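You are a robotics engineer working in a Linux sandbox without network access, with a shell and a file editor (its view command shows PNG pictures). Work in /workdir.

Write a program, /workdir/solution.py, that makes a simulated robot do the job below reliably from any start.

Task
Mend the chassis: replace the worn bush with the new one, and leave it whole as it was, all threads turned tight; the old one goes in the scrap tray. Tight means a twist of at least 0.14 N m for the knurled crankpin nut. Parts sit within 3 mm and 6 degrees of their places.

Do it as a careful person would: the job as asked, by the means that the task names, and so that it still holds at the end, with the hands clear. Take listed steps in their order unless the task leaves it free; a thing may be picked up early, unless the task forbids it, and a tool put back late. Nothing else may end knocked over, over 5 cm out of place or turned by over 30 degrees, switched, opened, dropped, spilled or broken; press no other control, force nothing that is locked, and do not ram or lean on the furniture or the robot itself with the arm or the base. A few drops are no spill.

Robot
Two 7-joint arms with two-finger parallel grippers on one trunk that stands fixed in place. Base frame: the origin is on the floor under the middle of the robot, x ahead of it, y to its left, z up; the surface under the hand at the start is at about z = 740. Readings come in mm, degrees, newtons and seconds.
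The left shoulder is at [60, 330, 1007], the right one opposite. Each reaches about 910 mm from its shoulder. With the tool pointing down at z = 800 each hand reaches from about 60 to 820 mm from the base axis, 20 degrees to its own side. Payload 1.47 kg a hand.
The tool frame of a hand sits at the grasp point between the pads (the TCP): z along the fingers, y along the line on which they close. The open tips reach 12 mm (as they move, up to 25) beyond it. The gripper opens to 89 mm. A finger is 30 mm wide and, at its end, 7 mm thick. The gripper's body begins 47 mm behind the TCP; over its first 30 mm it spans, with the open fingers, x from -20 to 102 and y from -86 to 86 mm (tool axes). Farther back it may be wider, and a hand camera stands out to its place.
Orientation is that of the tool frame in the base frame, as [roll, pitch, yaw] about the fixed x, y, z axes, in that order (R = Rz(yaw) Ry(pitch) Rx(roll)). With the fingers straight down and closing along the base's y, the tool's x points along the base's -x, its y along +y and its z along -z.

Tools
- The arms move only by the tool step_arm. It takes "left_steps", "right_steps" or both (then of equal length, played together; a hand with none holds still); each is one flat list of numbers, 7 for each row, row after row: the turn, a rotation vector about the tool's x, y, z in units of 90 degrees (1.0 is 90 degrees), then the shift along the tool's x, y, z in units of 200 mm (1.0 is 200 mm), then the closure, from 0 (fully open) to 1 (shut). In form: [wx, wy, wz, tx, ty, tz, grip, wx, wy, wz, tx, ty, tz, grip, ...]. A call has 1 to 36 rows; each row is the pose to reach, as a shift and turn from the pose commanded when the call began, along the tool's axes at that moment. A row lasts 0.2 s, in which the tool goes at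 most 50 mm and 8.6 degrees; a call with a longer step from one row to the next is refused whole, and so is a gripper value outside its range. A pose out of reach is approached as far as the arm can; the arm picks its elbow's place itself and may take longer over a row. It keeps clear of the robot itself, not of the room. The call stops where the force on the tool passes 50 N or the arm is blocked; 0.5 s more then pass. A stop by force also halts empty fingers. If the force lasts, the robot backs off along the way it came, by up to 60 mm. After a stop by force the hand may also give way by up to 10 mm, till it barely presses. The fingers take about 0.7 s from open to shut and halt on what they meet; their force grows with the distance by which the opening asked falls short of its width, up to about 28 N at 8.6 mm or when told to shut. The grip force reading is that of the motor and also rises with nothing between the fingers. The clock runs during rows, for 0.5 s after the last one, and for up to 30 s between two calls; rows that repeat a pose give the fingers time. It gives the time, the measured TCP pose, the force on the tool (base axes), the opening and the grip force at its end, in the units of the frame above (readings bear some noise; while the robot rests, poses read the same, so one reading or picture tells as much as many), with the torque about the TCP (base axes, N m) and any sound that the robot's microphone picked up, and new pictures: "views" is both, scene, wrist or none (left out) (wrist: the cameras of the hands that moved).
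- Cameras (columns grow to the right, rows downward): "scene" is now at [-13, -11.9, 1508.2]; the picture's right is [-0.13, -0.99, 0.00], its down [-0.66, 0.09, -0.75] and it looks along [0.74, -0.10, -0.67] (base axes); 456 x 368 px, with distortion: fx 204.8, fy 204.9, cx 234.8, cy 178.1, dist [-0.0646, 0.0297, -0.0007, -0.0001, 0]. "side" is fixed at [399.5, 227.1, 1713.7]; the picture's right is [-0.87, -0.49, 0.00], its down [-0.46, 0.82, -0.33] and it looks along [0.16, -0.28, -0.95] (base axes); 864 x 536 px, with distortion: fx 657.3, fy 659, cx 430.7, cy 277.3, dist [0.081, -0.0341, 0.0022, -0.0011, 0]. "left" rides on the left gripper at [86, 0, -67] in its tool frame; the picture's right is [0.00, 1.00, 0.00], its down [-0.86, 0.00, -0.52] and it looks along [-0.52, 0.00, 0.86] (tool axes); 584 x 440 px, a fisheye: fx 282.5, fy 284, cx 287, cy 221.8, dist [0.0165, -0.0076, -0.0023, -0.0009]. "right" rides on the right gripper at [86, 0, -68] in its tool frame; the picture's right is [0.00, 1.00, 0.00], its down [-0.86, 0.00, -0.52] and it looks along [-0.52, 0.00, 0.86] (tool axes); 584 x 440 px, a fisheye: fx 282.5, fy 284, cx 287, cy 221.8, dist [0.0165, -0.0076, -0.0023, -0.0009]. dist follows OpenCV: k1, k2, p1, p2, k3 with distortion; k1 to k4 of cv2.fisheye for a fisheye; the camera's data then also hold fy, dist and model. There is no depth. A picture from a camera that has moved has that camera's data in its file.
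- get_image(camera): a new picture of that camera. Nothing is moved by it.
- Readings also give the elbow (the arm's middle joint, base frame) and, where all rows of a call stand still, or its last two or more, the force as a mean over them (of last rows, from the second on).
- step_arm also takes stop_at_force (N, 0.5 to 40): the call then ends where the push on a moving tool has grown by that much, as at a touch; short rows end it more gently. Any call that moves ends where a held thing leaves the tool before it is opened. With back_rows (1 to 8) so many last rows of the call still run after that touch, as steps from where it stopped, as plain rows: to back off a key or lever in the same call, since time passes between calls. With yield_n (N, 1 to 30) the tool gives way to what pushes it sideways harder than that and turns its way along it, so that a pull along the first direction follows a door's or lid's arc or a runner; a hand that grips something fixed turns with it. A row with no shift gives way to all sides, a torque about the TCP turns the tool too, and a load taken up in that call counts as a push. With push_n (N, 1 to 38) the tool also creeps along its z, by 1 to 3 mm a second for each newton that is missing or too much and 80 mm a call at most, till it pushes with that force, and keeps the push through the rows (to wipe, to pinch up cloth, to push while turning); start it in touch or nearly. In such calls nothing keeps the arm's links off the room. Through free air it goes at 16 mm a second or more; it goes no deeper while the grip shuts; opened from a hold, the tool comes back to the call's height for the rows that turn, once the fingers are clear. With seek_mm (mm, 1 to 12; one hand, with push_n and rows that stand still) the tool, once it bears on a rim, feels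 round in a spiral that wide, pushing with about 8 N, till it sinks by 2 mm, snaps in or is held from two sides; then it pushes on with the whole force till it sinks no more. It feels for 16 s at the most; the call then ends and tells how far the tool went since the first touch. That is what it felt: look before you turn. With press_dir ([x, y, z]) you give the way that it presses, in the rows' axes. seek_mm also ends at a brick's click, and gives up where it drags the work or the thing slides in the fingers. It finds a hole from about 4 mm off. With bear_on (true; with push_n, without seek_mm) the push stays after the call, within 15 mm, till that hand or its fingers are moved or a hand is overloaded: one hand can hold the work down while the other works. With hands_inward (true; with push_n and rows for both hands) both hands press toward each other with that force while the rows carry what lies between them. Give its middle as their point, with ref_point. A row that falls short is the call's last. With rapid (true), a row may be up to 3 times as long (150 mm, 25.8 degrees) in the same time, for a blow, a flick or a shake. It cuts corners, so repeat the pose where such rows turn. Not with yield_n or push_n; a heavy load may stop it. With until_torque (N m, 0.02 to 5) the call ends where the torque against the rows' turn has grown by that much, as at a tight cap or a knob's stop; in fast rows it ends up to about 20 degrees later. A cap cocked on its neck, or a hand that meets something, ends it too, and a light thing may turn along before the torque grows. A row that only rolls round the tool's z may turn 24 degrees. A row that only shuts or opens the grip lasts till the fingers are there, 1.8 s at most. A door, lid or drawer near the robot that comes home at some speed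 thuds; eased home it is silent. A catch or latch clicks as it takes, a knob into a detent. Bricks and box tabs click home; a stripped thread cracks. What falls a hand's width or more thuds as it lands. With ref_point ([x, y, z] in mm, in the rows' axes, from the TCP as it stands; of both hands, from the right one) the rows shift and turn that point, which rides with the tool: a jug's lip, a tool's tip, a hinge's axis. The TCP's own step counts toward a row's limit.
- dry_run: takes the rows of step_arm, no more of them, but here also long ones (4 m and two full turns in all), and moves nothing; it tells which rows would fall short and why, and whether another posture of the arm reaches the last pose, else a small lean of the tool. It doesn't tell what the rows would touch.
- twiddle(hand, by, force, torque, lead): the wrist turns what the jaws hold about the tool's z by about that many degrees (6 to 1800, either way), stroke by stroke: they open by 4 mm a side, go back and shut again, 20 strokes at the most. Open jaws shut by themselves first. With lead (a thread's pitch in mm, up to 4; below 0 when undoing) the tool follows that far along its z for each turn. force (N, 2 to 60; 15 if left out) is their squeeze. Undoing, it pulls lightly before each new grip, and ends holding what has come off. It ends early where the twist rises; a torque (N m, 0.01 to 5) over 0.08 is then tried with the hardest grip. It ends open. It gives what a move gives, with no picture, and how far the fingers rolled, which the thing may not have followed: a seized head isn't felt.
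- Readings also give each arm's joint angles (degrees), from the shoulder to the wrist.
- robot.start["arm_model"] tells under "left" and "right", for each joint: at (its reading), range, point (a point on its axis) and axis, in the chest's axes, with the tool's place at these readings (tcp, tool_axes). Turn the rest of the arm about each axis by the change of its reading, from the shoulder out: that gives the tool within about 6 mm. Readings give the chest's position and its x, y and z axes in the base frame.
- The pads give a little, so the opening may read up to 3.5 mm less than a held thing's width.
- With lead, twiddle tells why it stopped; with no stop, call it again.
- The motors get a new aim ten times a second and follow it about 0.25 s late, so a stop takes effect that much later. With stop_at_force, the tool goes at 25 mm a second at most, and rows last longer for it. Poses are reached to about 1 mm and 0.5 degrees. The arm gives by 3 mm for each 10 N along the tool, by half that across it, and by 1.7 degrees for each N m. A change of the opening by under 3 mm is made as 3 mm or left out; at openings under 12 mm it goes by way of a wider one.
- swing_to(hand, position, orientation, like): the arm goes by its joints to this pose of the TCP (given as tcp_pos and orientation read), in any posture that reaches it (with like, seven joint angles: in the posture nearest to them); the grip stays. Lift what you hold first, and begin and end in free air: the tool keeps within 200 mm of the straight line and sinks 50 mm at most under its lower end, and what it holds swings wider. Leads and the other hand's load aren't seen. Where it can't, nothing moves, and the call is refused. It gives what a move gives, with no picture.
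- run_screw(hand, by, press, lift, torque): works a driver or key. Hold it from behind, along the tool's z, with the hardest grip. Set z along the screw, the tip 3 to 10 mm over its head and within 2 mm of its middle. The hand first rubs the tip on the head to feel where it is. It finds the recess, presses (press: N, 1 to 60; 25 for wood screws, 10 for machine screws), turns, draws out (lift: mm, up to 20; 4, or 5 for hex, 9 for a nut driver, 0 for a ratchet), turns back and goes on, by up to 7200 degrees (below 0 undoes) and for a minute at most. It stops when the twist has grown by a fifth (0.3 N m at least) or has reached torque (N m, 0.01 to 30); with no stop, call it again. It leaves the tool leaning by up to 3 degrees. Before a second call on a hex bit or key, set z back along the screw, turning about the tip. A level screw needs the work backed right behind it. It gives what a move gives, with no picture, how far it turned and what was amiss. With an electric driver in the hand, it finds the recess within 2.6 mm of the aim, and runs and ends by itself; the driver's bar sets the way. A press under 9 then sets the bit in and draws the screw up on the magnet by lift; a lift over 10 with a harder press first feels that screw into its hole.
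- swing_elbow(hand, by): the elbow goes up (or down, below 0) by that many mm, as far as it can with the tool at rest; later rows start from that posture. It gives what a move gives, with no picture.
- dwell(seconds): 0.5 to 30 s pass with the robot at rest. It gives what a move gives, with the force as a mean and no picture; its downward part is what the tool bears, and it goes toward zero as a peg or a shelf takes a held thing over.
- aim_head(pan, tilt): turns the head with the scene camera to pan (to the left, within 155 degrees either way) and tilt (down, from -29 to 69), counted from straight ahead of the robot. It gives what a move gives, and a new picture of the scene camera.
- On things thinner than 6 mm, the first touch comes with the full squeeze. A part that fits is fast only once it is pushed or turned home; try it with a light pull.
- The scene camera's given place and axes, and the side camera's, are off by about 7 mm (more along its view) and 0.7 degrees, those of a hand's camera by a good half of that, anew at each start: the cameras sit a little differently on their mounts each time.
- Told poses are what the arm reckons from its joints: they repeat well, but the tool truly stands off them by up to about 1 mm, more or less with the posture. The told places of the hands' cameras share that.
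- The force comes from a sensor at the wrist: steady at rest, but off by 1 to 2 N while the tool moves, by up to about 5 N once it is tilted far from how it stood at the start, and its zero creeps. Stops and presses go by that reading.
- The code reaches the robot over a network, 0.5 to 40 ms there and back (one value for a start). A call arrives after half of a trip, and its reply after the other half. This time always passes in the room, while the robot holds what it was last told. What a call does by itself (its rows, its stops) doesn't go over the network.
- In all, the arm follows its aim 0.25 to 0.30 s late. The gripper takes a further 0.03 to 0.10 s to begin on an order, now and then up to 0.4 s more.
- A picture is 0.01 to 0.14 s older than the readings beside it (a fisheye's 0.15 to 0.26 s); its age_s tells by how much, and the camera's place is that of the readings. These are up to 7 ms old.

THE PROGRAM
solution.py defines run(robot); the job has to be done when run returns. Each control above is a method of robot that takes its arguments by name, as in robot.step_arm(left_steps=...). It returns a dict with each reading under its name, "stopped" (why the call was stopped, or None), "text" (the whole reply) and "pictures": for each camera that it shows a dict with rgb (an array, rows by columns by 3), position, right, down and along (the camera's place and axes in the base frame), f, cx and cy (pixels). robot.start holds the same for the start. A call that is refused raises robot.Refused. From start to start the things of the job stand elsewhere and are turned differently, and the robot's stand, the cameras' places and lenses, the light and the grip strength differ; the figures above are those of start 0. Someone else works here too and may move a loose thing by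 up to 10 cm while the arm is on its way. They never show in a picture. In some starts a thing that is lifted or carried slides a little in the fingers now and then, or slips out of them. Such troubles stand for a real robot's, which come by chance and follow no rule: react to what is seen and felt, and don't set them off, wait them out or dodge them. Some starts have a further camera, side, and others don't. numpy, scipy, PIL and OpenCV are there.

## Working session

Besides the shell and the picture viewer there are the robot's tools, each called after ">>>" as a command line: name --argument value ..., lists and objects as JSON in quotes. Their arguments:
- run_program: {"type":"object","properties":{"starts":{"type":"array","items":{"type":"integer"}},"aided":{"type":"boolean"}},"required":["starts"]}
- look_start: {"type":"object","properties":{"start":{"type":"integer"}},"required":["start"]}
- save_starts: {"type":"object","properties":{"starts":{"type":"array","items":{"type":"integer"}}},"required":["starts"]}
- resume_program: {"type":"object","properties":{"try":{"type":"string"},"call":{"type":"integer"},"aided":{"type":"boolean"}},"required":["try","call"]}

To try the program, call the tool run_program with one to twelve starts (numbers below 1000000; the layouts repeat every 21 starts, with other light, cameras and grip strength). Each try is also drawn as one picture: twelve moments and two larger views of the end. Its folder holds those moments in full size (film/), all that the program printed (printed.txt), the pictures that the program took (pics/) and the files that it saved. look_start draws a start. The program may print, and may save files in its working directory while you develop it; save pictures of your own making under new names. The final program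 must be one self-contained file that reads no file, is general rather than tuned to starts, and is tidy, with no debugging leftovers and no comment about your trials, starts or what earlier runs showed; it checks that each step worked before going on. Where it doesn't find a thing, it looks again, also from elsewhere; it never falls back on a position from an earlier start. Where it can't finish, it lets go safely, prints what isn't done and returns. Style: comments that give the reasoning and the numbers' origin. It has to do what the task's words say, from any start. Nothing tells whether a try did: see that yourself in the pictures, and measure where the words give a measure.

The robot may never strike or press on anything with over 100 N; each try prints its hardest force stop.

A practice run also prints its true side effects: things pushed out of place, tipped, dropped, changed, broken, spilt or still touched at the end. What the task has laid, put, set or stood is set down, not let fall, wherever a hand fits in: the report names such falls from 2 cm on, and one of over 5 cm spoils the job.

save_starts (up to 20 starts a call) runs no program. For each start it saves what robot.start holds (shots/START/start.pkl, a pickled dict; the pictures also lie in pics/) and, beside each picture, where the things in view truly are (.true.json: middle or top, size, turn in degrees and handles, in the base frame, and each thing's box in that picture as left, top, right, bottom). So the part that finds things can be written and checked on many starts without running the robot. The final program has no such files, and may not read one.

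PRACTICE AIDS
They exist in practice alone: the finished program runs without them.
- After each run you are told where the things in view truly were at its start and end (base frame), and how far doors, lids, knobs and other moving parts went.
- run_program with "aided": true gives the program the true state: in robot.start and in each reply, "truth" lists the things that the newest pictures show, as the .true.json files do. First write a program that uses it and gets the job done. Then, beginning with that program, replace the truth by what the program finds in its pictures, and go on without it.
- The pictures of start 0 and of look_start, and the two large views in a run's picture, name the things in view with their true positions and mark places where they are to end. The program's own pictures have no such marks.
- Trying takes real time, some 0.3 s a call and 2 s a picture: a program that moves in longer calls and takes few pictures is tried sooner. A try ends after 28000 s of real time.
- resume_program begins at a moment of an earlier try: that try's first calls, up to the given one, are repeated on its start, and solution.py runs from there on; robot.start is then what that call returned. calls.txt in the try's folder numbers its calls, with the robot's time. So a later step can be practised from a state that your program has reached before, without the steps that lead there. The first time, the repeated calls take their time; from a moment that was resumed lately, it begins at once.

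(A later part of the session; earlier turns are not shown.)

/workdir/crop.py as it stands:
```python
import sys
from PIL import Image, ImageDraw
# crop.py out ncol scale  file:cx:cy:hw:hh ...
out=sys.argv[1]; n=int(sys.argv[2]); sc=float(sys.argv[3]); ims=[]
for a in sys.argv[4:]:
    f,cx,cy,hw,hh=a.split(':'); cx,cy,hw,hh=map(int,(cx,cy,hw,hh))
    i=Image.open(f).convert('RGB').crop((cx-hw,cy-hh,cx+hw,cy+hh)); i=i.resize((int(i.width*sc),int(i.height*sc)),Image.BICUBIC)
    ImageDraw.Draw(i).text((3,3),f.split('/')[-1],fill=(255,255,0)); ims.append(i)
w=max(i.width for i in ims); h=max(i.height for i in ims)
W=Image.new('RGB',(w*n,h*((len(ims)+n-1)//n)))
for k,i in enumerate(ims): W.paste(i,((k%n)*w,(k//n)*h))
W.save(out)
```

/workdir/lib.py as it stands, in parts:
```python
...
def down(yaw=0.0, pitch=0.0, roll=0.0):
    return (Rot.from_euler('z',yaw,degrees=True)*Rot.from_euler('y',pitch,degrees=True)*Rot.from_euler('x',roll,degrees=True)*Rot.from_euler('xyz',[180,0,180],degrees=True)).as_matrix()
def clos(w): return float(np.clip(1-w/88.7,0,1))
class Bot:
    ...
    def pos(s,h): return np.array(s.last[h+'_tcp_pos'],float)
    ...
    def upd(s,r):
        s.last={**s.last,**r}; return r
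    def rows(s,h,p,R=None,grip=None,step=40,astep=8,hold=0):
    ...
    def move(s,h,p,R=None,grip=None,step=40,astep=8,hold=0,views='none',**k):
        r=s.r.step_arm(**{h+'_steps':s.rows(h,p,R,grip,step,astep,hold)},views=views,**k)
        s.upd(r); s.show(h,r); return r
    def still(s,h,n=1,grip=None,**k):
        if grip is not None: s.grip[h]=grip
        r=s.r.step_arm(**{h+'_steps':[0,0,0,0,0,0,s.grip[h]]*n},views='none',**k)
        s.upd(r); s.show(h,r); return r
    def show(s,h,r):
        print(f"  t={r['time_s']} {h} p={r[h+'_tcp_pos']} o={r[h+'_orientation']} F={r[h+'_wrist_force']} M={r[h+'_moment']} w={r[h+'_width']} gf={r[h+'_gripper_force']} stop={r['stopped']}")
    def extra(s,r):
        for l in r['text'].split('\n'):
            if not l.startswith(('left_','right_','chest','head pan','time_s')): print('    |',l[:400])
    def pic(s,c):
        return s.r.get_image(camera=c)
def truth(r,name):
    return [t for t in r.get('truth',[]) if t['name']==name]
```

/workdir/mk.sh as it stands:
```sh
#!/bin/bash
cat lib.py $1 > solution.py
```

>>> run_program --starts '[0]' --aided true

```text
start 0: the program ran to its end; ended at 257 s after 33 calls; force stops 0; side effects: cw nut is still touched; picture: runs/003_start0/film.png
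truly, at the start (base frame, mm): new bush middle [732.0, 236.0, 747.0], turned -63.0 degrees; crankpin bush middle [659.0, -120.0, 808.0], turned -90.0 degrees; short coupling rod middle [659.0, -20.0, 810.0], turned -90.0 degrees; knurled crankpin nut middle [659.0, 80.0, 822.0], turned -90.0 degrees; knurled crankpin nut middle [659.0, -120.0, 822.0], turned -90.0 degrees; worn bush middle [659.0, 80.0, 808.0], turned -90.0 degrees; tray top [521.0, -252.0, 744.0], turned -109.0 degrees; scrap tray middle [521.0, -252.0, 754.0], turned -109.0 degrees
truly, at the end (base frame, mm): new bush middle [732.0, 236.0, 747.0], turned -63.0 degrees; crankpin bush middle [659.0, -120.0, 808.0], turned -90.0 degrees; short coupling rod middle [659.0, -20.0, 810.0], turned -90.0 degrees; knurled crankpin nut middle [659.0, 80.0, 830.0], turned 90.0 degrees; knurled crankpin nut middle [659.0, -120.0, 822.0], turned -90.0 degrees; worn bush middle [659.0, 80.0, 808.0], turned -90.0 degrees; tray top [521.0, -252.0, 744.0], turned -109.0 degrees; chassis leaflet middle [886.0, -72.0, 873.0], turned -95.0 degrees; scrap tray middle [521.0, -252.0, 754.0], turned -109.0 degrees
es on the row's line, as far along as the tool got
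    | left joints allow a turn about the tool's z of: [10.0, -360.0]
    | stopped in row 11 (left hand): the force on the tool changed by as much as was asked; the commanded pose now lies on the row's line, as far along as the tool got
  t=37.2 left p=[479.9, 199.8, 765.1] o=[180.0, 0.1, 180.0] F=[0.0, -0.1, -0.1] M=[0.04, -0.01, 0.0] w=18.0 gf=0.1 stop=None
  t=38.6 left p=[479.4, 200.3, 773.7] o=[180.0, -0.4, -180.0] F=[-0.2, -0.2, -0.3] M=[0.05, -0.03, 0.0] w=0.0 gf=22.6 stop=None
  t=41.5 left p=[480.1, 200.4, 764.4] o=[180.0, -0.4, -180.0] F=[-0.2, 0.0, 0.1] M=[0.01, -0.05, -0.01] w=0.0 gf=22.9 stop=stopped in row 12 (left hand): the force on the tool changed by as much as was asked; the commanded pose now lies on the row's line, as far along as the tool got
    | left joints allow a turn about the tool's z of: [10.0, -360.0]
    | stopped in row 12 (left hand): the force on the tool changed by as much as was asked; the commanded pose now lies on the row's line, as far along as the tool got
  t=42.6 left p=[480.1, 200.4, 764.4] o=[180.0, -0.4, -180.0] F=[-0.3, -0.1, 0.0] M=[0.05, -0.04, 0.0] w=0.0 gf=22.8 stop=None
  t=44.0 left p=[479.0, 199.6, 889.5] o=[-179.9, 0.1, -180.0] F=[-0.2, -0.3, 0.0] M=[0.04, -0.04, -0.01] w=40.0 gf=0.1 stop=None
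  t=46.2 left p=[659.6, 79.7, 889.0] o=[179.6, 0.4, -180.0] F=[-0.2, -0.2, 0.0] M=[0.05, -0.03, -0.01] w=40.0 gf=0.2 stop=None
  t=48.2 left p=[658.4, 80.4, 842.9] o=[-180.0, -0.1, -180.0] F=[0.1, -0.1, 0.1] M=[0.02, 0.01, 0.01] w=40.0 gf=0.1 stop=None
  t=49.7 left p=[658.4, 79.9, 843.0] o=[-179.9, 0.0, -180.0] F=[0.5, -1.7, 0.1] M=[0.05, 0.04, 0.01] w=26.0 gf=28.0 stop=None
  t=112.0 left p=[658.9, 79.5, 846.1] o=[179.8, 0.7, 130.6] F=[-0.3, -0.2, -0.1] M=[0.05, -0.04, 0.0] w=38.8 gf=0.0 stop=None
    | fingers rolled: -851.0
    | strokes: 6
  t=186.8 left p=[658.5, 79.7, 849.8] o=[179.3, 0.6, 150.7] F=[-0.5, 0.3, -0.1] M=[-0.03, -0.07, -0.01] w=38.8 gf=0.1 stop=None
    | fingers rolled: -920.0
    | strokes: 6
  t=255.6 left p=[658.1, 79.9, 851.2] o=[179.1, -0.8, 50.7] F=[-0.4, 0.4, -0.2] M=[-0.04, -0.07, 0.01] w=38.8 gf=0.1 stop=None
    | fingers rolled: -621.0
    | strokes: 6
  t=256.8 left p=[658.3, 79.7, 852.1] o=[179.2, -0.8, 50.7] F=[-0.2, 0.0, -0.1] M=[-0.02, -0.11, 0.0] w=26.0 gf=28.2 stop=stopped in row 3 (left hand): the force on the tool changed by as much as was asked; the commanded pose now lies on the row's line, as far along as the tool got
```

```bash
cd /workdir; grep -v '|' runs/003_start0/printed.txt | cut -c1-130 | head -22;  P=runs/003_start0/pics; ls $P/*.png; python3 crop.py /tmp/a.png 3 3 $(for f in $(ls $P/*.png | grep -v 000_); do echo $f:287:290:90:70; done)
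```

```text
  t=2.9 left p=[479.9, 199.7, 773.7] o=[180.0, 0.0, 180.0] F=[0.0, -0.1, 0.1] M=[0.02, 0.01, 0.0] w=88.7 gf=0.1 stop=None
  t=8.3 left p=[480.0, 199.8, 752.0] o=[180.0, 0.0, 180.0] F=[0.0, 0.0, 0.5] M=[-0.01, -0.01, 0.0] w=88.7 gf=0.1 stop=stopped in r
  t=9.4 left p=[480.0, 199.8, 752.0] o=[180.0, 0.0, 180.0] F=[0.2, -0.1, 0.3] M=[0.03, 0.02, -0.01] w=88.7 gf=0.1 stop=None
  t=10.8 left p=[479.6, 199.8, 773.9] o=[180.0, -0.1, 180.0] F=[0.2, 0.2, -0.2] M=[-0.02, 0.04, -0.02] w=59.5 gf=0.0 stop=None
  t=14.3 left p=[480.2, 200.1, 761.0] o=[180.0, 0.0, 180.0] F=[0.0, 0.0, 1.2] M=[0.01, 0.02, -0.01] w=59.5 gf=0.1 stop=stopped in 
  t=15.5 left p=[480.2, 200.1, 761.0] o=[180.0, 0.0, 180.0] F=[0.3, 0.0, 1.3] M=[0.01, 0.02, 0.01] w=59.5 gf=0.0 stop=None
  t=16.9 left p=[479.8, 200.0, 774.0] o=[180.0, -0.1, 180.0] F=[-0.1, -0.1, -0.1] M=[0.02, 0.0, 0.0] w=43.7 gf=0.1 stop=None
  t=20.0 left p=[480.0, 200.1, 763.7] o=[180.0, -0.1, 180.0] F=[-0.3, -0.2, -0.2] M=[0.02, -0.04, 0.0] w=43.7 gf=0.1 stop=stopped 
  t=21.2 left p=[480.0, 200.1, 763.7] o=[180.0, -0.1, 180.0] F=[-0.2, 0.1, 0.1] M=[-0.01, -0.02, 0.0] w=43.7 gf=0.1 stop=None
  t=22.6 left p=[480.3, 200.3, 773.7] o=[-179.9, 0.1, 180.0] F=[0.0, -0.3, 0.1] M=[0.05, 0.01, 0.0] w=33.5 gf=0.1 stop=None
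  t=25.4 left p=[480.2, 200.0, 764.5] o=[180.0, 0.1, 180.0] F=[0.0, 0.2, -0.1] M=[-0.03, -0.01, 0.01] w=34.1 gf=0.1 stop=stopped i
  t=26.5 left p=[480.2, 200.0, 764.5] o=[-179.9, 0.1, 180.0] F=[0.1, 0.2, 0.1] M=[-0.02, 0.01, 0.0] w=33.5 gf=0.0 stop=None
  t=27.9 left p=[479.8, 199.9, 774.1] o=[-179.9, 0.1, 180.0] F=[0.0, -0.1, -0.4] M=[0.03, 0.0, 0.0] w=26.0 gf=0.0 stop=None
  t=30.7 left p=[479.8, 199.7, 765.1] o=[180.0, 0.1, 180.0] F=[-0.1, 0.0, 0.3] M=[0.03, 0.0, -0.02] w=26.0 gf=0.1 stop=stopped in 
  t=31.9 left p=[479.8, 199.7, 765.1] o=[180.0, 0.1, 180.0] F=[-0.1, -0.1, 0.2] M=[0.03, 0.0, -0.02] w=26.0 gf=0.1 stop=None
  t=33.2 left p=[479.8, 200.7, 773.7] o=[-179.9, 0.1, 180.0] F=[0.2, -0.1, -0.2] M=[0.03, 0.04, 0.0] w=18.0 gf=0.0 stop=None
  t=36.0 left p=[479.8, 199.9, 765.1] o=[180.0, 0.0, 180.0] F=[0.0, -0.5, -0.2] M=[0.11, 0.01, 0.0] w=18.0 gf=0.0 stop=stopped in 
  t=37.2 left p=[479.9, 199.8, 765.1] o=[180.0, 0.1, 180.0] F=[0.0, -0.1, -0.1] M=[0.04, -0.01, 0.0] w=18.0 gf=0.1 stop=None
  t=38.6 left p=[479.4, 200.3, 773.7] o=[180.0, -0.4, -180.0] F=[-0.2, -0.2, -0.3] M=[0.05, -0.03, 0.0] w=0.0 gf=22.6 stop=None
  t=41.5 left p=[480.1, 200.4, 764.4] o=[180.0, -0.4, -180.0] F=[-0.2, 0.0, 0.1] M=[0.01, -0.05, -0.01] w=0.0 gf=22.9 stop=stopped
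  t=42.6 left p=[480.1, 200.4, 764.4] o=[180.0, -0.4, -180.0] F=[-0.3, -0.1, 0.0] M=[0.05, -0.04, 0.0] w=0.0 gf=22.8 stop=None
  t=44.0 left p=[479.0, 199.6, 889.5] o=[-179.9, 0.1, -180.0] F=[-0.2, -0.3, 0.0] M=[0.04, -0.04, -0.01] w=40.0 gf=0.1 stop=None
runs/003_start0/pics/000_left.png
runs/003_start0/pics/000_right.png
runs/003_start0/pics/000_scene.png
runs/003_start0/pics/000_side.png
runs/003_start0/pics/031_left.png
runs/003_start0/pics/034_left.png
runs/003_start0/pics/037_left.png
runs/003_start0/pics/040_left.png
runs/003_start0/pics/043_left.png
runs/003_start0/pics/044_left.png
```

View /tmp/a.png

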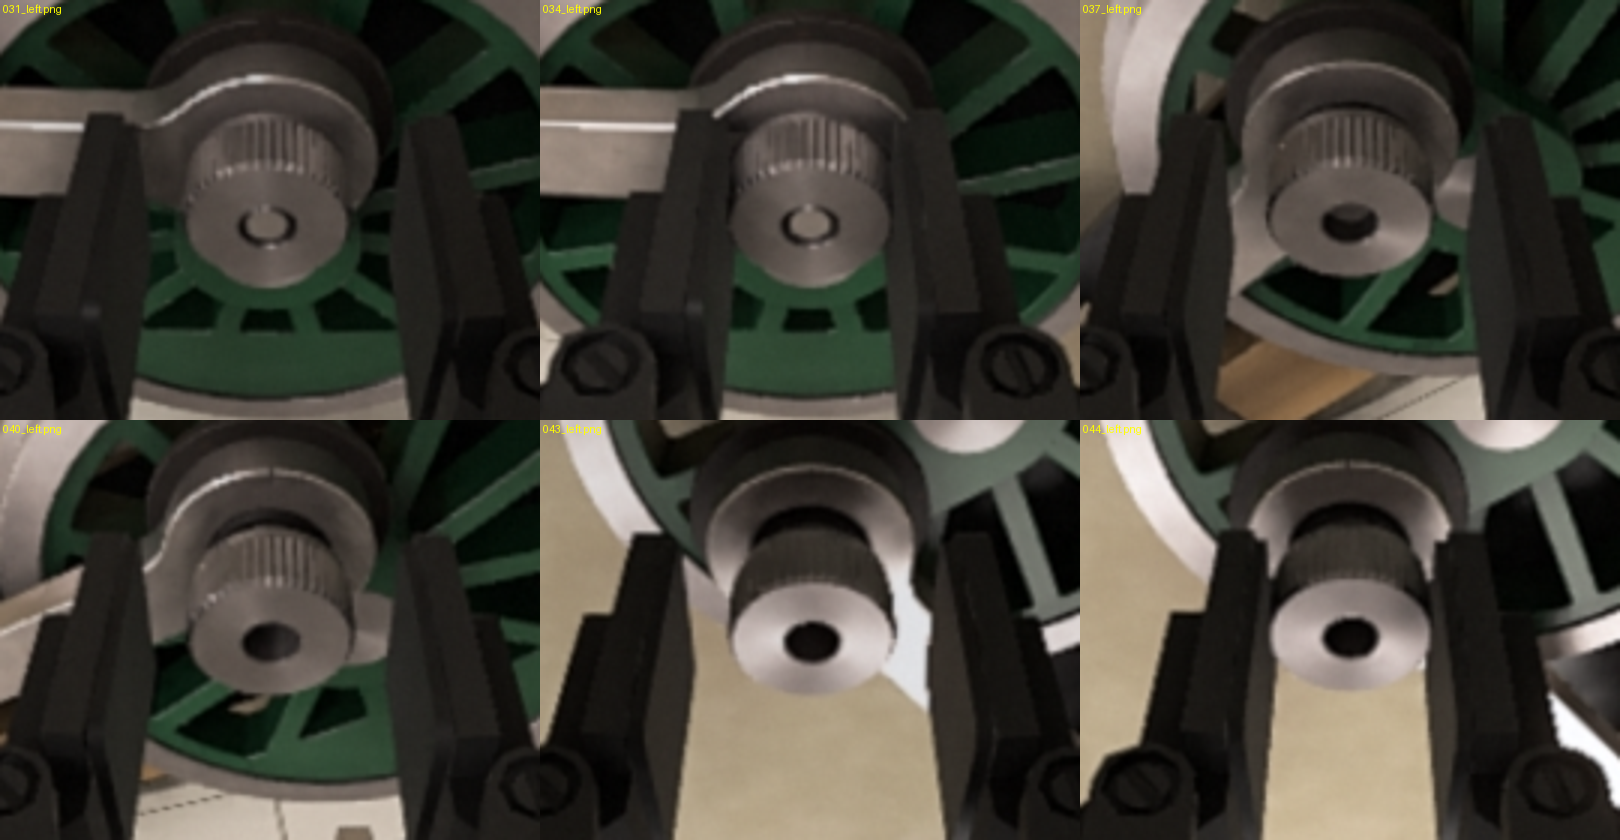

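```bash
cd /workdir; cat > e3.py <<'E'
def run(robot):
    b=Bot(robot)
    h='left'
    for i in range(3):
        r=b.upd(robot.twiddle(hand=h,by=-1800,lead=-1.25,force=20)); b.show(h,r); b.extra(r)
        print(truth(b.pic(h),'knurled crankpin nut'))
        if r[h+'_width']<28: break
    b.grip[h]=1
    b.move(h,b.pos(h)+[0,0,30],step=5,stop_at_force=8,views='wrist')
    b.move(h,b.pos(h),down(),views='wrist')
    b.move(h,[520,150,850],down(),views='wrist')
    b.move(h,[520,150,780],down())
    r=b.move(h,[520,150,755],down(),step=1,stop_at_force=3,views='wrist')
    b.still(h,3,grip=clos(40))
    r=b.move(h,[520,150,800],down(),views='wrist'); print(truth(r,'knurled crankpin nut'))
    r=b.move(h,[659,80,880],down(),views='none')
    r=b.move(h,[659,80,860],down(),views='wrist')
    r=b.move(h,[569,80,819],down(0,-35),grip=0,views='wrist')
    r=b.move(h,[500,250,950],down(),grip=0)
    h='right'
    Q=np.array([659,-120,829.])
    b.move(h,Q+[0,0,60],down(),grip=clos(40),hold=2)
    b.move(h,Q+[0,0,13.5],down(),step=10,hold=2)
    for i in range(6):
        r=b.upd(robot.twiddle(hand=h,by=-1800,lead=-1.25,force=20)); b.show(h,r); b.extra(r)
        if r[h+'_width']<28: break
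    b.grip[h]=1
    b.move(h,b.pos(h)+[0,0,30],step=5,stop_at_force=8,views='wrist')
E
./mk.sh e3.py
```

```text
(no output)
```

>>> resume_program --try "003_start0" --call 33 --aided true

```text
start 0: the program ran to its end; ended at 794 s after 24 calls; force stops 0; side effects: cw nut is still touched; picture: runs/004_start0/film.png
truly, at the start (base frame, mm): new bush middle [732.0, 236.0, 747.0], turned -63.0 degrees; crankpin bush middle [659.0, -120.0, 808.0], turned -90.0 degrees; short coupling rod middle [659.0, -20.0, 810.0], turned -90.0 degrees; knurled crankpin nut middle [659.0, 80.0, 822.0], turned -90.0 degrees; knurled crankpin nut middle [659.0, -120.0, 822.0], turned -90.0 degrees; worn bush middle [659.0, 80.0, 808.0], turned -90.0 degrees; tray top [521.0, -252.0, 744.0], turned -109.0 degrees; scrap tray middle [521.0, -252.0, 754.0], turned -109.0 degrees
truly, at the end (base frame, mm): new bush middle [732.0, 236.0, 747.0], turned -63.0 degrees; crankpin bush middle [659.0, -120.0, 808.0], turned -90.0 degrees; short coupling rod middle [659.0, -20.0, 810.0], turned -90.0 degrees; knurled crankpin nut middle [520.0, 150.0, 746.0], turned -40.0 degrees; knurled crankpin nut middle [659.0, -120.0, 830.0], turned 158.0 degrees; worn bush middle [659.0, 80.0, 808.0], turned -90.0 degrees; tray top [521.0, -252.0, 744.0], turned -109.0 degrees; scrap tray middle [521.0, -252.0, 754.0], turned -109.0 degrees; chassis leaflet middle [886.0, -72.0, 873.0], turned -95.0 degrees
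}, {'name': 'knurled crankpin nut', 'centre': [659.0, -120.0, 822.0], 'size': [26.0, 26.0, 12.0], 'yaw': -90.0, 'tilt': 0, 'foot_top_z': [816.0, 829.0]}]
  t=392.8 left p=[659.8, 79.9, 880.8] o=[179.9, -0.1, -179.8] F=[-0.6, 0.0, 0.1] M=[0.0, -0.1, -0.01] w=39.7 gf=0.0 stop=None
  t=393.6 left p=[659.0, 79.9, 860.5] o=[-179.7, 0.2, 179.6] F=[-0.6, -0.1, 0.0] M=[0.03, -0.1, 0.01] w=39.7 gf=0.1 stop=None
  t=395.1 left p=[569.0, 80.5, 818.9] o=[-179.8, 35.0, -179.7] F=[-0.6, 0.0, 0.4] M=[0.03, -0.04, 0.0] w=88.7 gf=0.1 stop=None
  t=396.9 left p=[499.1, 248.3, 949.9] o=[179.9, 0.4, 179.9] F=[-1.0, 0.2, -0.2] M=[-0.01, -0.13, -0.01] w=88.7 gf=0.1 stop=None
  t=399.7 right p=[658.6, -120.0, 888.0] o=[-179.9, -0.1, -179.9] F=[0.1, -0.5, -0.1] M=[0.07, 0.01, 0.0] w=39.7 gf=0.1 stop=None
  t=401.6 right p=[658.9, -120.2, 843.3] o=[-179.8, -0.1, -179.9] F=[0.5, -0.5, -0.1] M=[0.07, 0.07, 0.0] w=39.7 gf=0.0 stop=None
  t=469.5 right p=[659.2, -120.0, 845.6] o=[-179.8, -0.2, 160.2] F=[0.6, -0.3, 0.1] M=[0.06, 0.09, 0.0] w=38.8 gf=0.0 stop=None
    | fingers rolled: -701.0
    | strokes: 6
  t=544.0 right p=[658.8, -119.8, 848.7] o=[-179.6, 0.3, -169.7] F=[0.3, -0.5, 0.1] M=[0.09, 0.04, -0.02] w=38.8 gf=0.1 stop=None
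    | fingers rolled: -930.0
    | strokes: 6
  t=626.2 right p=[658.2, -120.5, 851.6] o=[179.0, 0.2, 31.9] F=[0.2, -0.6, -0.1] M=[0.1, 0.02, -0.01] w=38.8 gf=0.0 stop=None
    | fingers rolled: -801.0
    | strokes: 7
  t=703.8 right p=[658.6, -119.6, 854.6] o=[179.0, 0.3, 33.2] F=[0.1, -0.2, -0.2] M=[0.04, 0.0, -0.01] w=38.8 gf=0.0 stop=None
    | fingers rolled: -602.0
    | strokes: 9
  t=747.6 right p=[658.7, -119.5, 855.3] o=[178.7, 0.1, 35.4] F=[0.1, -0.4, 0.0] M=[0.07, -0.01, -0.02] w=38.8 gf=0.1 stop=it turns too hard, or the strokes slip, at about 0.34 N m
    | fingers rolled: -163.0
    | strokes: 6
    | stopped: it turns too hard, or the strokes slip, at about 0.34 N m
  t=793.2 right p=[658.7, -119.5, 855.4] o=[178.9, 0.4, 61.5] F=[0.2, -0.6, 0.0] M=[0.08, 0.01, -0.02] w=38.8 gf=0.0 stop=it turns too hard, or the strokes slip, at about 0.32 N m
    | fingers rolled: -165.0
    | strokes: 6
    | stopped: it turns too hard, or the strokes slip, at about 0.32 N m
  t=794.4 right p=[658.5, -119.9, 856.2] o=[179.0, 0.4, 61.6] F=[1.4, -0.1, 0.3] M=[0.13, 0.03, 0.0] w=25.7 gf=27.4 stop=stopped in row 3 (right hand): the force on the tool changed by as much as was asked; the commanded pose now lies on the row's line, as far along as the tool got
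```

```bash
cd /workdir; ls runs; cut -c1-330 runs/004*/printed.txt | grep -v 'joints allow'
```

```text
002_start0
003_start0
004_start0
  t=329.9 left p=[658.5, 79.8, 854.8] o=[-180.0, 0.8, 149.9] F=[-0.7, 0.4, 0.2] M=[-0.04, -0.1, -0.01] w=38.8 gf=0.1 stop=None
    | fingers rolled: -821.0
    | strokes: 7
[{'name': 'knurled crankpin nut', 'centre': [659.0, 80.0, 830.0], 'size': [26.0, 26.0, 12.0], 'yaw': 93.0, 'tilt': 0, 'foot_top_z': [824.0, 836.0]}, {'name': 'knurled crankpin nut', 'centre': [659.0, -120.0, 822.0], 'size': [26.0, 26.0, 12.0], 'yaw': -90.0, 'tilt': 0, 'foot_top_z': [816.0, 829.0]}]
  t=377.2 left p=[658.2, 80.3, 860.6] o=[179.4, -0.5, -8.7] F=[-0.5, 0.3, -0.2] M=[-0.04, -0.08, -0.01] w=26.0 gf=28.0 stop=it has come off its thread and is still held
    | fingers rolled: -262.0
    | strokes: 5
    | stopped: it has come off its thread and is still held
[{'name': 'knurled crankpin nut', 'centre': [659.0, 80.0, 835.0], 'size': [26.0, 26.0, 12.0], 'yaw': 131.0, 'tilt': 0, 'foot_top_z': [828.0, 841.0]}, {'name': 'knurled crankpin nut', 'centre': [659.0, -120.0, 822.0], 'size': [26.0, 26.0, 12.0], 'yaw': -90.0, 'tilt': 0, 'foot_top_z': [816.0, 829.0]}]
  t=379.0 left p=[658.8, 80.0, 891.2] o=[179.4, -0.5, -8.7] F=[-0.4, 0.0, 0.0] M=[0.03, -0.08, 0.0] w=26.0 gf=28.1 stop=None
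  t=384.0 left p=[658.7, 80.8, 890.4] o=[-179.8, -0.1, -179.7] F=[-0.6, 0.0, -0.6] M=[0.01, -0.09, 0.01] w=26.0 gf=27.9 stop=None
  t=385.6 left p=[520.5, 151.0, 850.6] o=[180.0, 0.1, 179.7] F=[-0.8, 0.2, -0.3] M=[-0.01, -0.11, 0.0] w=26.0 gf=28.0 stop=None
  t=386.6 left p=[519.3, 149.3, 780.3] o=[180.0, 0.1, 179.7] F=[-0.8, 0.1, -0.4] M=[0.0, -0.13, 0.01] w=26.0 gf=27.3 stop=None
  t=389.1 left p=[519.9, 150.0, 772.2] o=[-179.9, 0.1, 179.8] F=[-0.7, -0.2, 0.1] M=[0.03, -0.13, 0.0] w=26.0 gf=27.0 stop=stopped in row 10 (left hand): the force on the tool changed by as much as was asked; the commanded pose now lies on the row's line, as far along as the tool got
  t=390.4 left p=[519.9, 150.0, 772.2] o=[-179.9, 0.1, 179.8] F=[-0.6, -0.1, -0.1] M=[0.04, -0.1, 0.0] w=39.7 gf=0.1 stop=None
  t=391.2 left p=[519.2, 149.6, 799.6] o=[179.5, -0.3, -179.7] F=[-1.0, 0.2, -0.1] M=[-0.01, -0.14, -0.02] w=39.7 gf=0.0 stop=None
[{'name': 'knurled crankpin nut', 'centre': [520.0, 150.0, 746.0], 'size': [26.0, 26.0, 12.0], 'yaw': -40.0, 'tilt': 0, 'foot_top_z': [740.0, 752.0]}, {'name': 'knurled crankpin nut', 'centre': [659.0, -120.0, 822.0], 'size': [26.0, 26.0, 12.0], 'yaw': -90.0, 'tilt': 0, 'foot_top_z': [816.0, 829.0]}]
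  t=392.8 left p=[659.8, 79.9, 880.8] o=[179.9, -0.1, -179.8] F=[-0.6, 0.0, 0.1] M=[0.0, -0.1, -0.01] w=39.7 gf=0.0 stop=None
  t=393.6 left p=[659.0, 79.9, 860.5] o=[-179.7, 0.2, 179.6] F=[-0.6, -0.1, 0.0] M=[0.03, -0.1, 0.01] w=39.7 gf=0.1 stop=None
  t=395.1 left p=[569.0, 80.5, 818.9] o=[-179.8, 35.0, -179.7] F=[-0.6, 0.0, 0.4] M=[0.03, -0.04, 0.0] w=88.7 gf=0.1 stop=None
  t=396.9 left p=[499.1, 248.3, 949.9] o=[179.9, 0.4, 179.9] F=[-1.0, 0.2, -0.2] M=[-0.01, -0.13, -0.01] w=88.7 gf=0.1 stop=None
  t=399.7 right p=[658.6, -120.0, 888.0] o=[-179.9, -0.1, -179.9] F=[0.1, -0.5, -0.1] M=[0.07, 0.01, 0.0] w=39.7 gf=0.1 stop=None
  t=401.6 right p=[658.9, -120.2, 843.3] o=[-179.8, -0.1, -179.9] F=[0.5, -0.5, -0.1] M=[0.07, 0.07, 0.0] w=39.7 gf=0.0 stop=None
  t=469.5 right p=[659.2, -120.0, 845.6] o=[-179.8, -0.2, 160.2] F=[0.6, -0.3, 0.1] M=[0.06, 0.09, 0.0] w=38.8 gf=0.0 stop=None
    | fingers rolled: -701.0
    | strokes: 6
  t=544.0 right p=[658.8, -119.8, 848.7] o=[-179.6, 0.3, -169.7] F=[0.3, -0.5, 0.1] M=[0.09, 0.04, -0.02] w=38.8 gf=0.1 stop=None
    | fingers rolled: -930.0
    | strokes: 6
  t=626.2 right p=[658.2, -120.5, 851.6] o=[179.0, 0.2, 31.9] F=[0.2, -0.6, -0.1] M=[0.1, 0.02, -0.01] w=38.8 gf=0.0 stop=None
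    | fingers rolled: -801.0
    | strokes: 7
  t=703.8 right p=[658.6, -119.6, 854.6] o=[179.0, 0.3, 33.2] F=[0.1, -0.2, -0.2] M=[0.04, 0.0, -0.01] w=38.8 gf=0.0 stop=None
    | fingers rolled: -602.0
    | strokes: 9
  t=747.6 right p=[658.7, -119.5, 855.3] o=[178.7, 0.1, 35.4] F=[0.1, -0.4, 0.0] M=[0.07, -0.01, -0.02] w=38.8 gf=0.1 stop=it turns too hard, or the strokes slip, at about 0.34 N m
    | fingers rolled: -163.0
    | strokes: 6
    | stopped: it turns too hard, or the strokes slip, at about 0.34 N m
  t=793.2 right p=[658.7, -119.5, 855.4] o=[178.9, 0.4, 61.5] F=[0.2, -0.6, 0.0] M=[0.08, 0.01, -0.02] w=38.8 gf=0.0 stop=it turns too hard, or the strokes slip, at about 0.32 N m
    | fingers rolled: -165.0
    | strokes: 6
    | stopped: it turns too hard, or the strokes slip, at about 0.32 N m
  t=794.4 right p=[658.5, -119.9, 856.2] o=[179.0, 0.4, 61.6] F=[1.4, -0.1, 0.3] M=[0.13, 0.03, 0.0] w=25.7 gf=27.4 stop=stopped in row 3 (right hand): the force on the tool changed by as much as was asked; the commanded pose now lies on the row's line, as far along as the tool got
```

```bash
cd /workdir; cat >> lib.py <<'E'
def rel(b,h,rows,**k):
    """rows: list of (turn_deg_about_z, dx,dy,dz, grip)"""
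    out=[]
    for a,x,y,z,g in rows: out+=[0,0,a/90,x/200,y/200,z/200,g]
    b.grip[h]=rows[-1][-1]
    r=b.r.step_arm(**{h+'_steps':[float(x) for x in out]},**{'views':'none',**k}); b.upd(r); b.show(h,r); return r
def tr(b,h,name):
    print('     T',[(t['centre'],t['yaw'],t['tilt']) for t in truth(b.pic(h),name)])
NUT='knurled crankpin nut'
E
cat > e4.py <<'E'
def run(robot):
    b=Bot(robot)
    h='left'
    print(robot.start['text'][-600:])
    b.still(h,3,grip=1); tr(b,h,NUT)
    for i in range(4):
        rel(b,h,[(0,0,0,-1,1)]*3)
    tr(b,h,NUT)
    rel(b,h,[(0,0,0,3,1)]*3)
    for i in range(6):
        rel(b,h,[(-10,0,0,0,1)]*3)
    tr(b,h,NUT)
    for i in range(3):
        rel(b,h,[(0,0,0,-1,1)]*3)
    tr(b,h,NUT)
E
./mk.sh e4.py
```

```text
(no output)
```

>>> resume_program --try "003_start0" --call 33 --aided true

```text
start 0: the program ran to its end; ended at 276 s after 19 calls; force stops 0; side effects: cw nut is still touched; picture: runs/005_start0/film.png
truly, at the start (base frame, mm): new bush middle [732.0, 236.0, 747.0], turned -63.0 degrees; crankpin bush middle [659.0, -120.0, 808.0], turned -90.0 degrees; short coupling rod middle [659.0, -20.0, 810.0], turned -90.0 degrees; knurled crankpin nut middle [659.0, 80.0, 822.0], turned -90.0 degrees; knurled crankpin nut middle [659.0, -120.0, 822.0], turned -90.0 degrees; worn bush middle [659.0, 80.0, 808.0], turned -90.0 degrees; tray top [521.0, -252.0, 744.0], turned -109.0 degrees; scrap tray middle [521.0, -252.0, 754.0], turned -109.0 degrees
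truly, at the end (base frame, mm): new bush middle [732.0, 236.0, 747.0], turned -63.0 degrees; crankpin bush middle [659.0, -120.0, 808.0], turned -90.0 degrees; short coupling rod middle [659.0, -20.0, 810.0], turned -90.0 degrees; knurled crankpin nut middle [659.0, 80.0, 834.0], turned 150.0 degrees; knurled crankpin nut middle [659.0, -120.0, 822.0], turned -90.0 degrees; worn bush middle [659.0, 80.0, 808.0], turned -90.0 degrees; tray top [521.0, -252.0, 744.0], turned -109.0 degrees; chassis leaflet middle [886.0, -72.0, 873.0], turned -95.0 degrees; scrap tray middle [521.0, -252.0, 754.0], turned -109.0 degrees
0, -0.0, 1007.0]
chest axes: [[1.0, 0.0, -0.0001], [0.0, 1.0, 0.0], [0.0001, 0.0, 1.0]]
head pan, tilt: [-7.6, 41.8]
stopped in row 3 (left hand): the force on the tool changed by as much as was asked; the commanded pose now lies on the row's line, as far along as the tool got
  t=258.0 left p=[658.5, 79.8, 852.1] o=[179.2, -0.8, 50.7] F=[-0.1, 0.0, -0.1] M=[0.01, -0.07, -0.01] w=26.0 gf=27.4 stop=None
     T [([659.0, 80.0, 830.0], 90.0, 0), ([659.0, -120.0, 822.0], -90.0, 0)]
  t=260.0 left p=[659.0, 79.6, 855.9] o=[178.9, -0.8, 50.7] F=[-0.7, 0.5, -0.1] M=[-0.06, -0.1, 0.0] w=26.0 gf=27.8 stop=None
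  t=262.0 left p=[658.3, 79.6, 854.0] o=[179.1, -0.8, 50.7] F=[-0.8, 0.2, -0.6] M=[0.0, -0.11, 0.0] w=26.0 gf=28.3 stop=None
  t=263.1 left p=[658.2, 79.8, 855.8] o=[179.1, -0.8, 50.7] F=[-0.8, 0.2, -0.8] M=[-0.02, -0.12, -0.01] w=26.0 gf=27.8 stop=None
  t=264.3 left p=[658.1, 79.8, 856.6] o=[179.1, -0.8, 50.7] F=[-0.8, 0.2, -0.6] M=[-0.01, -0.11, -0.01] w=26.0 gf=27.7 stop=None
     T [([659.0, 80.0, 835.0], 90.0, 0), ([659.0, -120.0, 822.0], -90.0, 0)]
  t=265.5 left p=[658.1, 79.9, 853.6] o=[179.1, -0.8, 50.7] F=[-0.7, 0.3, -0.5] M=[-0.02, -0.09, 0.0] w=26.0 gf=27.8 stop=None
  t=266.7 left p=[658.3, 80.0, 853.5] o=[179.1, -0.8, 60.8] F=[-0.9, 0.2, -0.6] M=[-0.02, -0.13, 0.0] w=26.0 gf=27.6 stop=None
  t=267.9 left p=[658.4, 80.3, 853.4] o=[179.0, -0.3, 70.7] F=[-0.7, -0.2, -0.5] M=[-0.01, -0.07, -0.01] w=26.0 gf=28.2 stop=None
  t=269.0 left p=[658.3, 80.2, 853.1] o=[179.0, -0.3, 80.8] F=[-0.6, -0.1, -0.7] M=[0.04, -0.08, 0.0] w=26.0 gf=27.6 stop=None
  t=270.2 left p=[658.6, 80.1, 852.9] o=[179.0, -0.2, 90.5] F=[-0.6, 0.2, -0.5] M=[-0.01, -0.08, -0.01] w=26.0 gf=27.5 stop=None
  t=271.4 left p=[658.7, 79.8, 853.6] o=[178.8, 0.0, 100.8] F=[-0.9, 0.0, -0.9] M=[0.01, -0.11, -0.01] w=26.0 gf=28.0 stop=None
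  t=272.5 left p=[658.7, 79.6, 853.5] o=[178.9, 0.3, 110.9] F=[-1.1, 0.2, -0.7] M=[0.0, -0.13, 0.0] w=26.0 gf=27.7 stop=None
     T [([659.0, 80.0, 831.0], 150.0, 1), ([659.0, -120.0, 822.0], -90.0, 0)]
  t=273.8 left p=[658.6, 79.7, 854.2] o=[178.9, 0.3, 110.9] F=[-0.8, 0.3, -0.7] M=[-0.02, -0.11, -0.02] w=26.0 gf=28.1 stop=None
  t=274.9 left p=[658.7, 79.4, 855.3] o=[178.9, 0.3, 110.9] F=[-0.7, 0.0, -0.9] M=[0.01, -0.11, -0.01] w=26.0 gf=28.2 stop=None
  t=276.1 left p=[658.5, 79.7, 856.4] o=[178.9, 0.3, 110.9] F=[-0.7, 0.0, -0.6] M=[0.01, -0.1, 0.0] w=26.0 gf=27.8 stop=None
     T [([659.0, 80.0, 834.0], 150.0, 1), ([659.0, -120.0, 822.0], -90.0, 0)]
```

```bash
cd /workdir; cut -c1-200 runs/005*/printed.txt | tail -28
```

```text
right_width: 88.7
right_gripper_force: 0.1
right_joint angles: [78.7, -35.0, -46.7, 125.1, -25.1, 81.4, -138.3]
right_elbow: [70.1, -472.9, 1267.9]
left joints allow a turn about the tool's z of: [270.0, -120.0]
chest position: [-0.0, -0.0, 1007.0]
chest axes: [[1.0, 0.0, -0.0001], [0.0, 1.0, 0.0], [0.0001, 0.0, 1.0]]
head pan, tilt: [-7.6, 41.8]
stopped in row 3 (left hand): the force on the tool changed by as much as was asked; the commanded pose now lies on the row's line, as far along as the tool got
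  t=258.0 left p=[658.5, 79.8, 852.1] o=[179.2, -0.8, 50.7] F=[-0.1, 0.0, -0.1] M=[0.01, -0.07, -0.01] w=26.0 gf=27.4 stop=None
     T [([659.0, 80.0, 830.0], 90.0, 0), ([659.0, -120.0, 822.0], -90.0, 0)]
  t=260.0 left p=[659.0, 79.6, 855.9] o=[178.9, -0.8, 50.7] F=[-0.7, 0.5, -0.1] M=[-0.06, -0.1, 0.0] w=26.0 gf=27.8 stop=None
  t=262.0 left p=[658.3, 79.6, 854.0] o=[179.1, -0.8, 50.7] F=[-0.8, 0.2, -0.6] M=[0.0, -0.11, 0.0] w=26.0 gf=28.3 stop=None
  t=263.1 left p=[658.2, 79.8, 855.8] o=[179.1, -0.8, 50.7] F=[-0.8, 0.2, -0.8] M=[-0.02, -0.12, -0.01] w=26.0 gf=27.8 stop=None
  t=264.3 left p=[658.1, 79.8, 856.6] o=[179.1, -0.8, 50.7] F=[-0.8, 0.2, -0.6] M=[-0.01, -0.11, -0.01] w=26.0 gf=27.7 stop=None
     T [([659.0, 80.0, 835.0], 90.0, 0), ([659.0, -120.0, 822.0], -90.0, 0)]
  t=265.5 left p=[658.1, 79.9, 853.6] o=[179.1, -0.8, 50.7] F=[-0.7, 0.3, -0.5] M=[-0.02, -0.09, 0.0] w=26.0 gf=27.8 stop=None
  t=266.7 left p=[658.3, 80.0, 853.5] o=[179.1, -0.8, 60.8] F=[-0.9, 0.2, -0.6] M=[-0.02, -0.13, 0.0] w=26.0 gf=27.6 stop=None
  t=267.9 left p=[658.4, 80.3, 853.4] o=[179.0, -0.3, 70.7] F=[-0.7, -0.2, -0.5] M=[-0.01, -0.07, -0.01] w=26.0 gf=28.2 stop=None
  t=269.0 left p=[658.3, 80.2, 853.1] o=[179.0, -0.3, 80.8] F=[-0.6, -0.1, -0.7] M=[0.04, -0.08, 0.0] w=26.0 gf=27.6 stop=None
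  t=270.2 left p=[658.6, 80.1, 852.9] o=[179.0, -0.2, 90.5] F=[-0.6, 0.2, -0.5] M=[-0.01, -0.08, -0.01] w=26.0 gf=27.5 stop=None
  t=271.4 left p=[658.7, 79.8, 853.6] o=[178.8, 0.0, 100.8] F=[-0.9, 0.0, -0.9] M=[0.01, -0.11, -0.01] w=26.0 gf=28.0 stop=None
  t=272.5 left p=[658.7, 79.6, 853.5] o=[178.9, 0.3, 110.9] F=[-1.1, 0.2, -0.7] M=[0.0, -0.13, 0.0] w=26.0 gf=27.7 stop=None
     T [([659.0, 80.0, 831.0], 150.0, 1), ([659.0, -120.0, 822.0], -90.0, 0)]
  t=273.8 left p=[658.6, 79.7, 854.2] o=[178.9, 0.3, 110.9] F=[-0.8, 0.3, -0.7] M=[-0.02, -0.11, -0.02] w=26.0 gf=28.1 stop=None
  t=274.9 left p=[658.7, 79.4, 855.3] o=[178.9, 0.3, 110.9] F=[-0.7, 0.0, -0.9] M=[0.01, -0.11, -0.01] w=26.0 gf=28.2 stop=None
  t=276.1 left p=[658.5, 79.7, 856.4] o=[178.9, 0.3, 110.9] F=[-0.7, 0.0, -0.6] M=[0.01, -0.1, 0.0] w=26.0 gf=27.8 stop=None
     T [([659.0, 80.0, 834.0], 150.0, 1), ([659.0, -120.0, 822.0], -90.0, 0)]
```

```bash
cd /workdir; cat > lib.py <<'E'
import numpy as np, cv2, math
from scipy.spatial.transform import Rotation as Rot
NUT='knurled crankpin nut'
def down(yaw=0.0, pitch=0.0, roll=0.0):
    return (Rot.from_euler('z',yaw,degrees=True)*Rot.from_euler('y',pitch,degrees=True)*Rot.from_euler('x',roll,degrees=True)*Rot.from_euler('xyz',[180,0,180],degrees=True)).as_matrix()
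def clos(w): return float(np.clip(1-w/88.7,0,1))
def truth(r,name):
    return [t for t in r.get('truth',[]) if t['name']==name]
class Arm:
    def __init__(s,robot,h):
        s.r=robot; s.h=h; s.last=robot.start; s.grip=clos(s.width) if robot.start[h+'_gripper_force']<10 else 1.0; s.sync()
    pos=property(lambda s:np.array(s.last[s.h+'_tcp_pos'],float))
    rot=property(lambda s:Rot.from_euler('xyz',s.last[s.h+'_orientation'],degrees=True).as_matrix())
    width=property(lambda s:s.last[s.h+'_width'])
    force=property(lambda s:np.array(s.last[s.h+'_wrist_force'],float))
    moment=property(lambda s:np.array(s.last[s.h+'_moment'],float))
    def sync(s): s.cp,s.cR=s.pos,s.rot
    def show(s,tag=''):
        r,h=s.last,s.h
        print(f"{tag} t={r['time_s']} {h[0]} p={r[h+'_tcp_pos']} e={np.round(s.pos-s.cp,1).tolist()} o={r[h+'_orientation']} j7={r[h+'_joint angles'][6]} F={r[h+'_wrist_force']} M={r[h+'_moment']} w={r[h+'_width']} gf={r[h+'_gripper_force']} {(r['stopped'] or '')[:70]}")
        for l in r['text'].split('\n'):
            if not l.startswith(('left_','right_','chest','head pan','time_s','stopped in')) and 'joints allow' not in l: print('    |',l[:300])
    def send(s,rows,tag='',**k):
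        """rows: (rotvec deg, shift mm, grip)"""
        flat=[]
        for w,d,g in rows: flat+=[float(x)/90 for x in w]+[float(x)/200 for x in d]+[float(g)]
        s.last=s.r.step_arm(**{s.h+'_steps':flat},**{'views':'none',**k})
        w,d,s.grip=rows[-1]
        s.cp=s.cp+s.cR@np.array(d,float); s.cR=s.cR@Rot.from_rotvec(w,degrees=True).as_matrix()
        if s.last['stopped'] or 'push_n' in k or 'yield_n' in k: s.sync()
        s.show(tag); return s.last
    def move(s,p,R=None,grip=None,step=40,astep=8,hold=0,**k):
        R=s.cR if R is None else R
        g=s.grip if grip is None else grip
        d=s.cR.T@(np.array(p,float)-s.cp); w=Rot.from_matrix(s.cR.T@R).as_rotvec(degrees=True)
        n=max(1,math.ceil(np.linalg.norm(d)/step),math.ceil(np.linalg.norm(w)/astep))
        return s.send([(w*i/n,d*i/n,g) for i in list(range(1,n+1))+[n]*hold],**k)
    def still(s,n=1,grip=None,**k):
        g=s.grip if grip is None else grip
        return s.send([((0,0,0),(0,0,0),g)]*n,**k)
    def roll(s,a,dz=0,grip=None,astep=23,pre=0,hold=0,**k):
        g=s.grip if grip is None else grip
        n=math.ceil(abs(a)/astep)
        return s.send([((0,0,a*i/n),(0,0,dz*i/n),g) for i in [0]*pre+list(range(1,n+1))+[n]*hold],**k)
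    def pic(s): return s.r.get_image(camera=s.h)
    def tr(s,name):
        print('     T',[(t['centre'],t['yaw'],t['tilt']) for t in truth(s.pic(),name)])
E
cat > e5.py <<'E'
def run(robot):
    a=Arm(robot,'left')
    P=np.array([659,80,829.])
    a.move(P+[0,0,60],down(),grip=clos(38),hold=2)
    a.move(P+[0,0,13.5],down(),step=10,hold=2)
    a.still(3,grip=1)
    for i in range(5): a.roll(-4,hold=1,tag='break')
    a.roll(-280,-1.25*280/360,tag='undo')
    a.tr(NUT)
    for i in range(7):
        a.still(1,grip=clos(36))
        a.roll(300,tag='back')
        a.still(1,grip=1)
        if i<5: a.roll(-300,-1.25*300/360,tag='undo')
        else:
            for j in range(5): a.roll(-60,-1.25*60/360,tag='undo')
        a.tr(NUT)
    for i in range(8): a.move(a.cp+[0,0,1],hold=2,tag='pull')
    a.tr(NUT)
E
./mk.sh e5.py
```

```text
(no output)
```

>>> run_program --starts '[0]' --aided true

```text
start 0: the program ran to its end; ended at 91 s after 62 calls; force stops 0; side effects: cw nut is still touched; picture: runs/006_start0/film.png
truly, at the start (base frame, mm): new bush middle [732.0, 236.0, 747.0], turned -63.0 degrees; crankpin bush middle [659.0, -120.0, 808.0], turned -90.0 degrees; short coupling rod middle [659.0, -20.0, 810.0], turned -90.0 degrees; knurled crankpin nut middle [659.0, 80.0, 822.0], turned -90.0 degrees; knurled crankpin nut middle [659.0, -120.0, 822.0], turned -90.0 degrees; worn bush middle [659.0, 80.0, 808.0], turned -90.0 degrees; tray top [521.0, -252.0, 744.0], turned -109.0 degrees; scrap tray middle [521.0, -252.0, 754.0], turned -109.0 degrees
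truly, at the end (base frame, mm): new bush middle [732.0, 236.0, 747.0], turned -63.0 degrees; crankpin bush middle [659.0, -120.0, 808.0], turned -90.0 degrees; short coupling rod middle [659.0, -20.0, 810.0], turned -90.0 degrees; knurled crankpin nut middle [659.0, 80.0, 838.0], turned 138.0 degrees; knurled crankpin nut middle [659.0, -120.0, 822.0], turned -90.0 degrees; worn bush middle [659.0, 80.0, 808.0], turned -90.0 degrees; tray top [521.0, -252.0, 744.0], turned -109.0 degrees; chassis leaflet middle [886.0, -72.0, 873.0], turned -95.0 degrees; scrap tray middle [521.0, -252.0, 754.0], turned -109.0 degrees
71.2 l p=[658.8, 79.6, 849.2] e=[-0.2, -0.4, -0.5] o=[-180.0, 0.0, 120.2] j7=118.3 F=[-0.2, -0.1, 0.0] M=[0.01, -0.03, -0.01] w=35.6 gf=0.1 
back t=74.6 l p=[658.6, 78.8, 850.1] e=[-0.4, -1.2, 0.4] o=[-180.0, 0.0, 179.9] j7=-163.5 F=[-0.9, -0.4, 0.0] M=[0.06, -0.11, -0.01] w=35.6 gf=0.0 
 t=75.6 l p=[659.6, 79.6, 849.4] e=[0.6, -0.4, -0.3] o=[-180.0, 0.1, 179.8] j7=-163.7 F=[2.8, -0.9, -0.5] M=[-0.02, -0.06, -0.02] w=26.0 gf=27.5 
undo t=76.7 l p=[659.2, 80.5, 849.7] e=[0.2, 0.5, -0.2] o=[179.8, 0.2, -120.2] j7=-108.0 F=[-0.2, 1.8, 0.3] M=[0.04, -0.04, -0.01] w=26.0 gf=28.2 
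undo t=77.9 l p=[658.3, 80.3, 849.8] e=[-0.7, 0.3, -0.3] o=[179.8, 0.1, -60.0] j7=-52.1 F=[-0.4, 2.1, 0.1] M=[0.02, -0.02, -0.01] w=26.0 gf=27.8 
undo t=79.1 l p=[658.3, 79.3, 849.7] e=[-0.7, -0.7, -0.6] o=[-179.9, 0.0, 0.3] j7=4.5 F=[-3.0, 2.2, 0.6] M=[0.02, 0.01, -0.01] w=26.0 gf=28.1 
undo t=80.2 l p=[658.6, 79.3, 850.0] e=[-0.4, -0.7, -0.6] o=[180.0, 0.2, 60.1] j7=60.6 F=[-0.3, -0.2, 0.1] M=[0.03, -0.05, 0.0] w=26.0 gf=27.5 
undo t=81.4 l p=[658.9, 79.4, 850.6] e=[-0.1, -0.6, -0.2] o=[-179.7, 0.0, 120.3] j7=118.3 F=[0.1, -0.7, -0.5] M=[0.01, -0.05, 0.0] w=26.0 gf=27.9 
     T [([659.0, 81.0, 831.0], 138.0, 0), ([659.0, -120.0, 822.0], -90.0, 0)]
pull t=82.6 l p=[658.9, 79.3, 851.0] e=[-0.1, -0.7, -0.8] o=[-179.7, 0.0, 120.2] j7=118.2 F=[-0.3, -0.3, -0.4] M=[0.05, -0.05, 0.01] w=26.0 gf=27.9 
pull t=83.8 l p=[658.9, 79.4, 851.9] e=[-0.1, -0.6, -0.9] o=[-179.7, 0.0, 120.1] j7=118.3 F=[-0.3, -0.1, -0.4] M=[0.02, -0.03, 0.0] w=26.0 gf=28.1 
pull t=85.0 l p=[659.0, 79.4, 853.4] e=[0.0, -0.6, -0.4] o=[-179.7, 0.0, 120.1] j7=118.3 F=[-0.2, 0.0, -0.5] M=[0.02, -0.03, -0.01] w=26.0 gf=27.8 
pull t=86.2 l p=[659.0, 79.4, 854.4] e=[0.0, -0.6, -0.4] o=[-179.7, 0.0, 120.1] j7=118.3 F=[-0.6, 0.1, -0.5] M=[-0.01, -0.07, 0.0] w=26.0 gf=27.5 
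pull t=87.3 l p=[659.1, 79.5, 855.2] e=[0.1, -0.5, -0.6] o=[-179.7, 0.0, 120.1] j7=118.4 F=[-0.4, 0.0, -0.7] M=[0.01, -0.06, 0.01] w=26.0 gf=28.2 
pull t=88.5 l p=[658.9, 79.1, 856.2] e=[-0.1, -0.9, -0.6] o=[-179.7, 0.0, 120.1] j7=118.4 F=[-0.4, -0.1, -0.3] M=[0.02, -0.05, -0.01] w=26.0 gf=28.3 
pull t=89.7 l p=[659.0, 79.3, 856.9] e=[0.0, -0.7, -0.9] o=[-179.7, 0.0, 120.1] j7=118.4 F=[-0.6, 0.0, -0.3] M=[0.01, -0.09, 0.0] w=26.0 gf=27.6 
pull t=90.8 l p=[659.1, 79.1, 857.7] e=[0.1, -0.9, -1.1] o=[-179.7, 0.0, 120.1] j7=118.5 F=[-0.4, 0.1, -0.3] M=[-0.01, -0.06, 0.0] w=26.0 gf=27.8 
     T [([659.0, 80.0, 838.0], 138.0, 0), ([659.0, -120.0, 822.0], -90.0, 0)]
```

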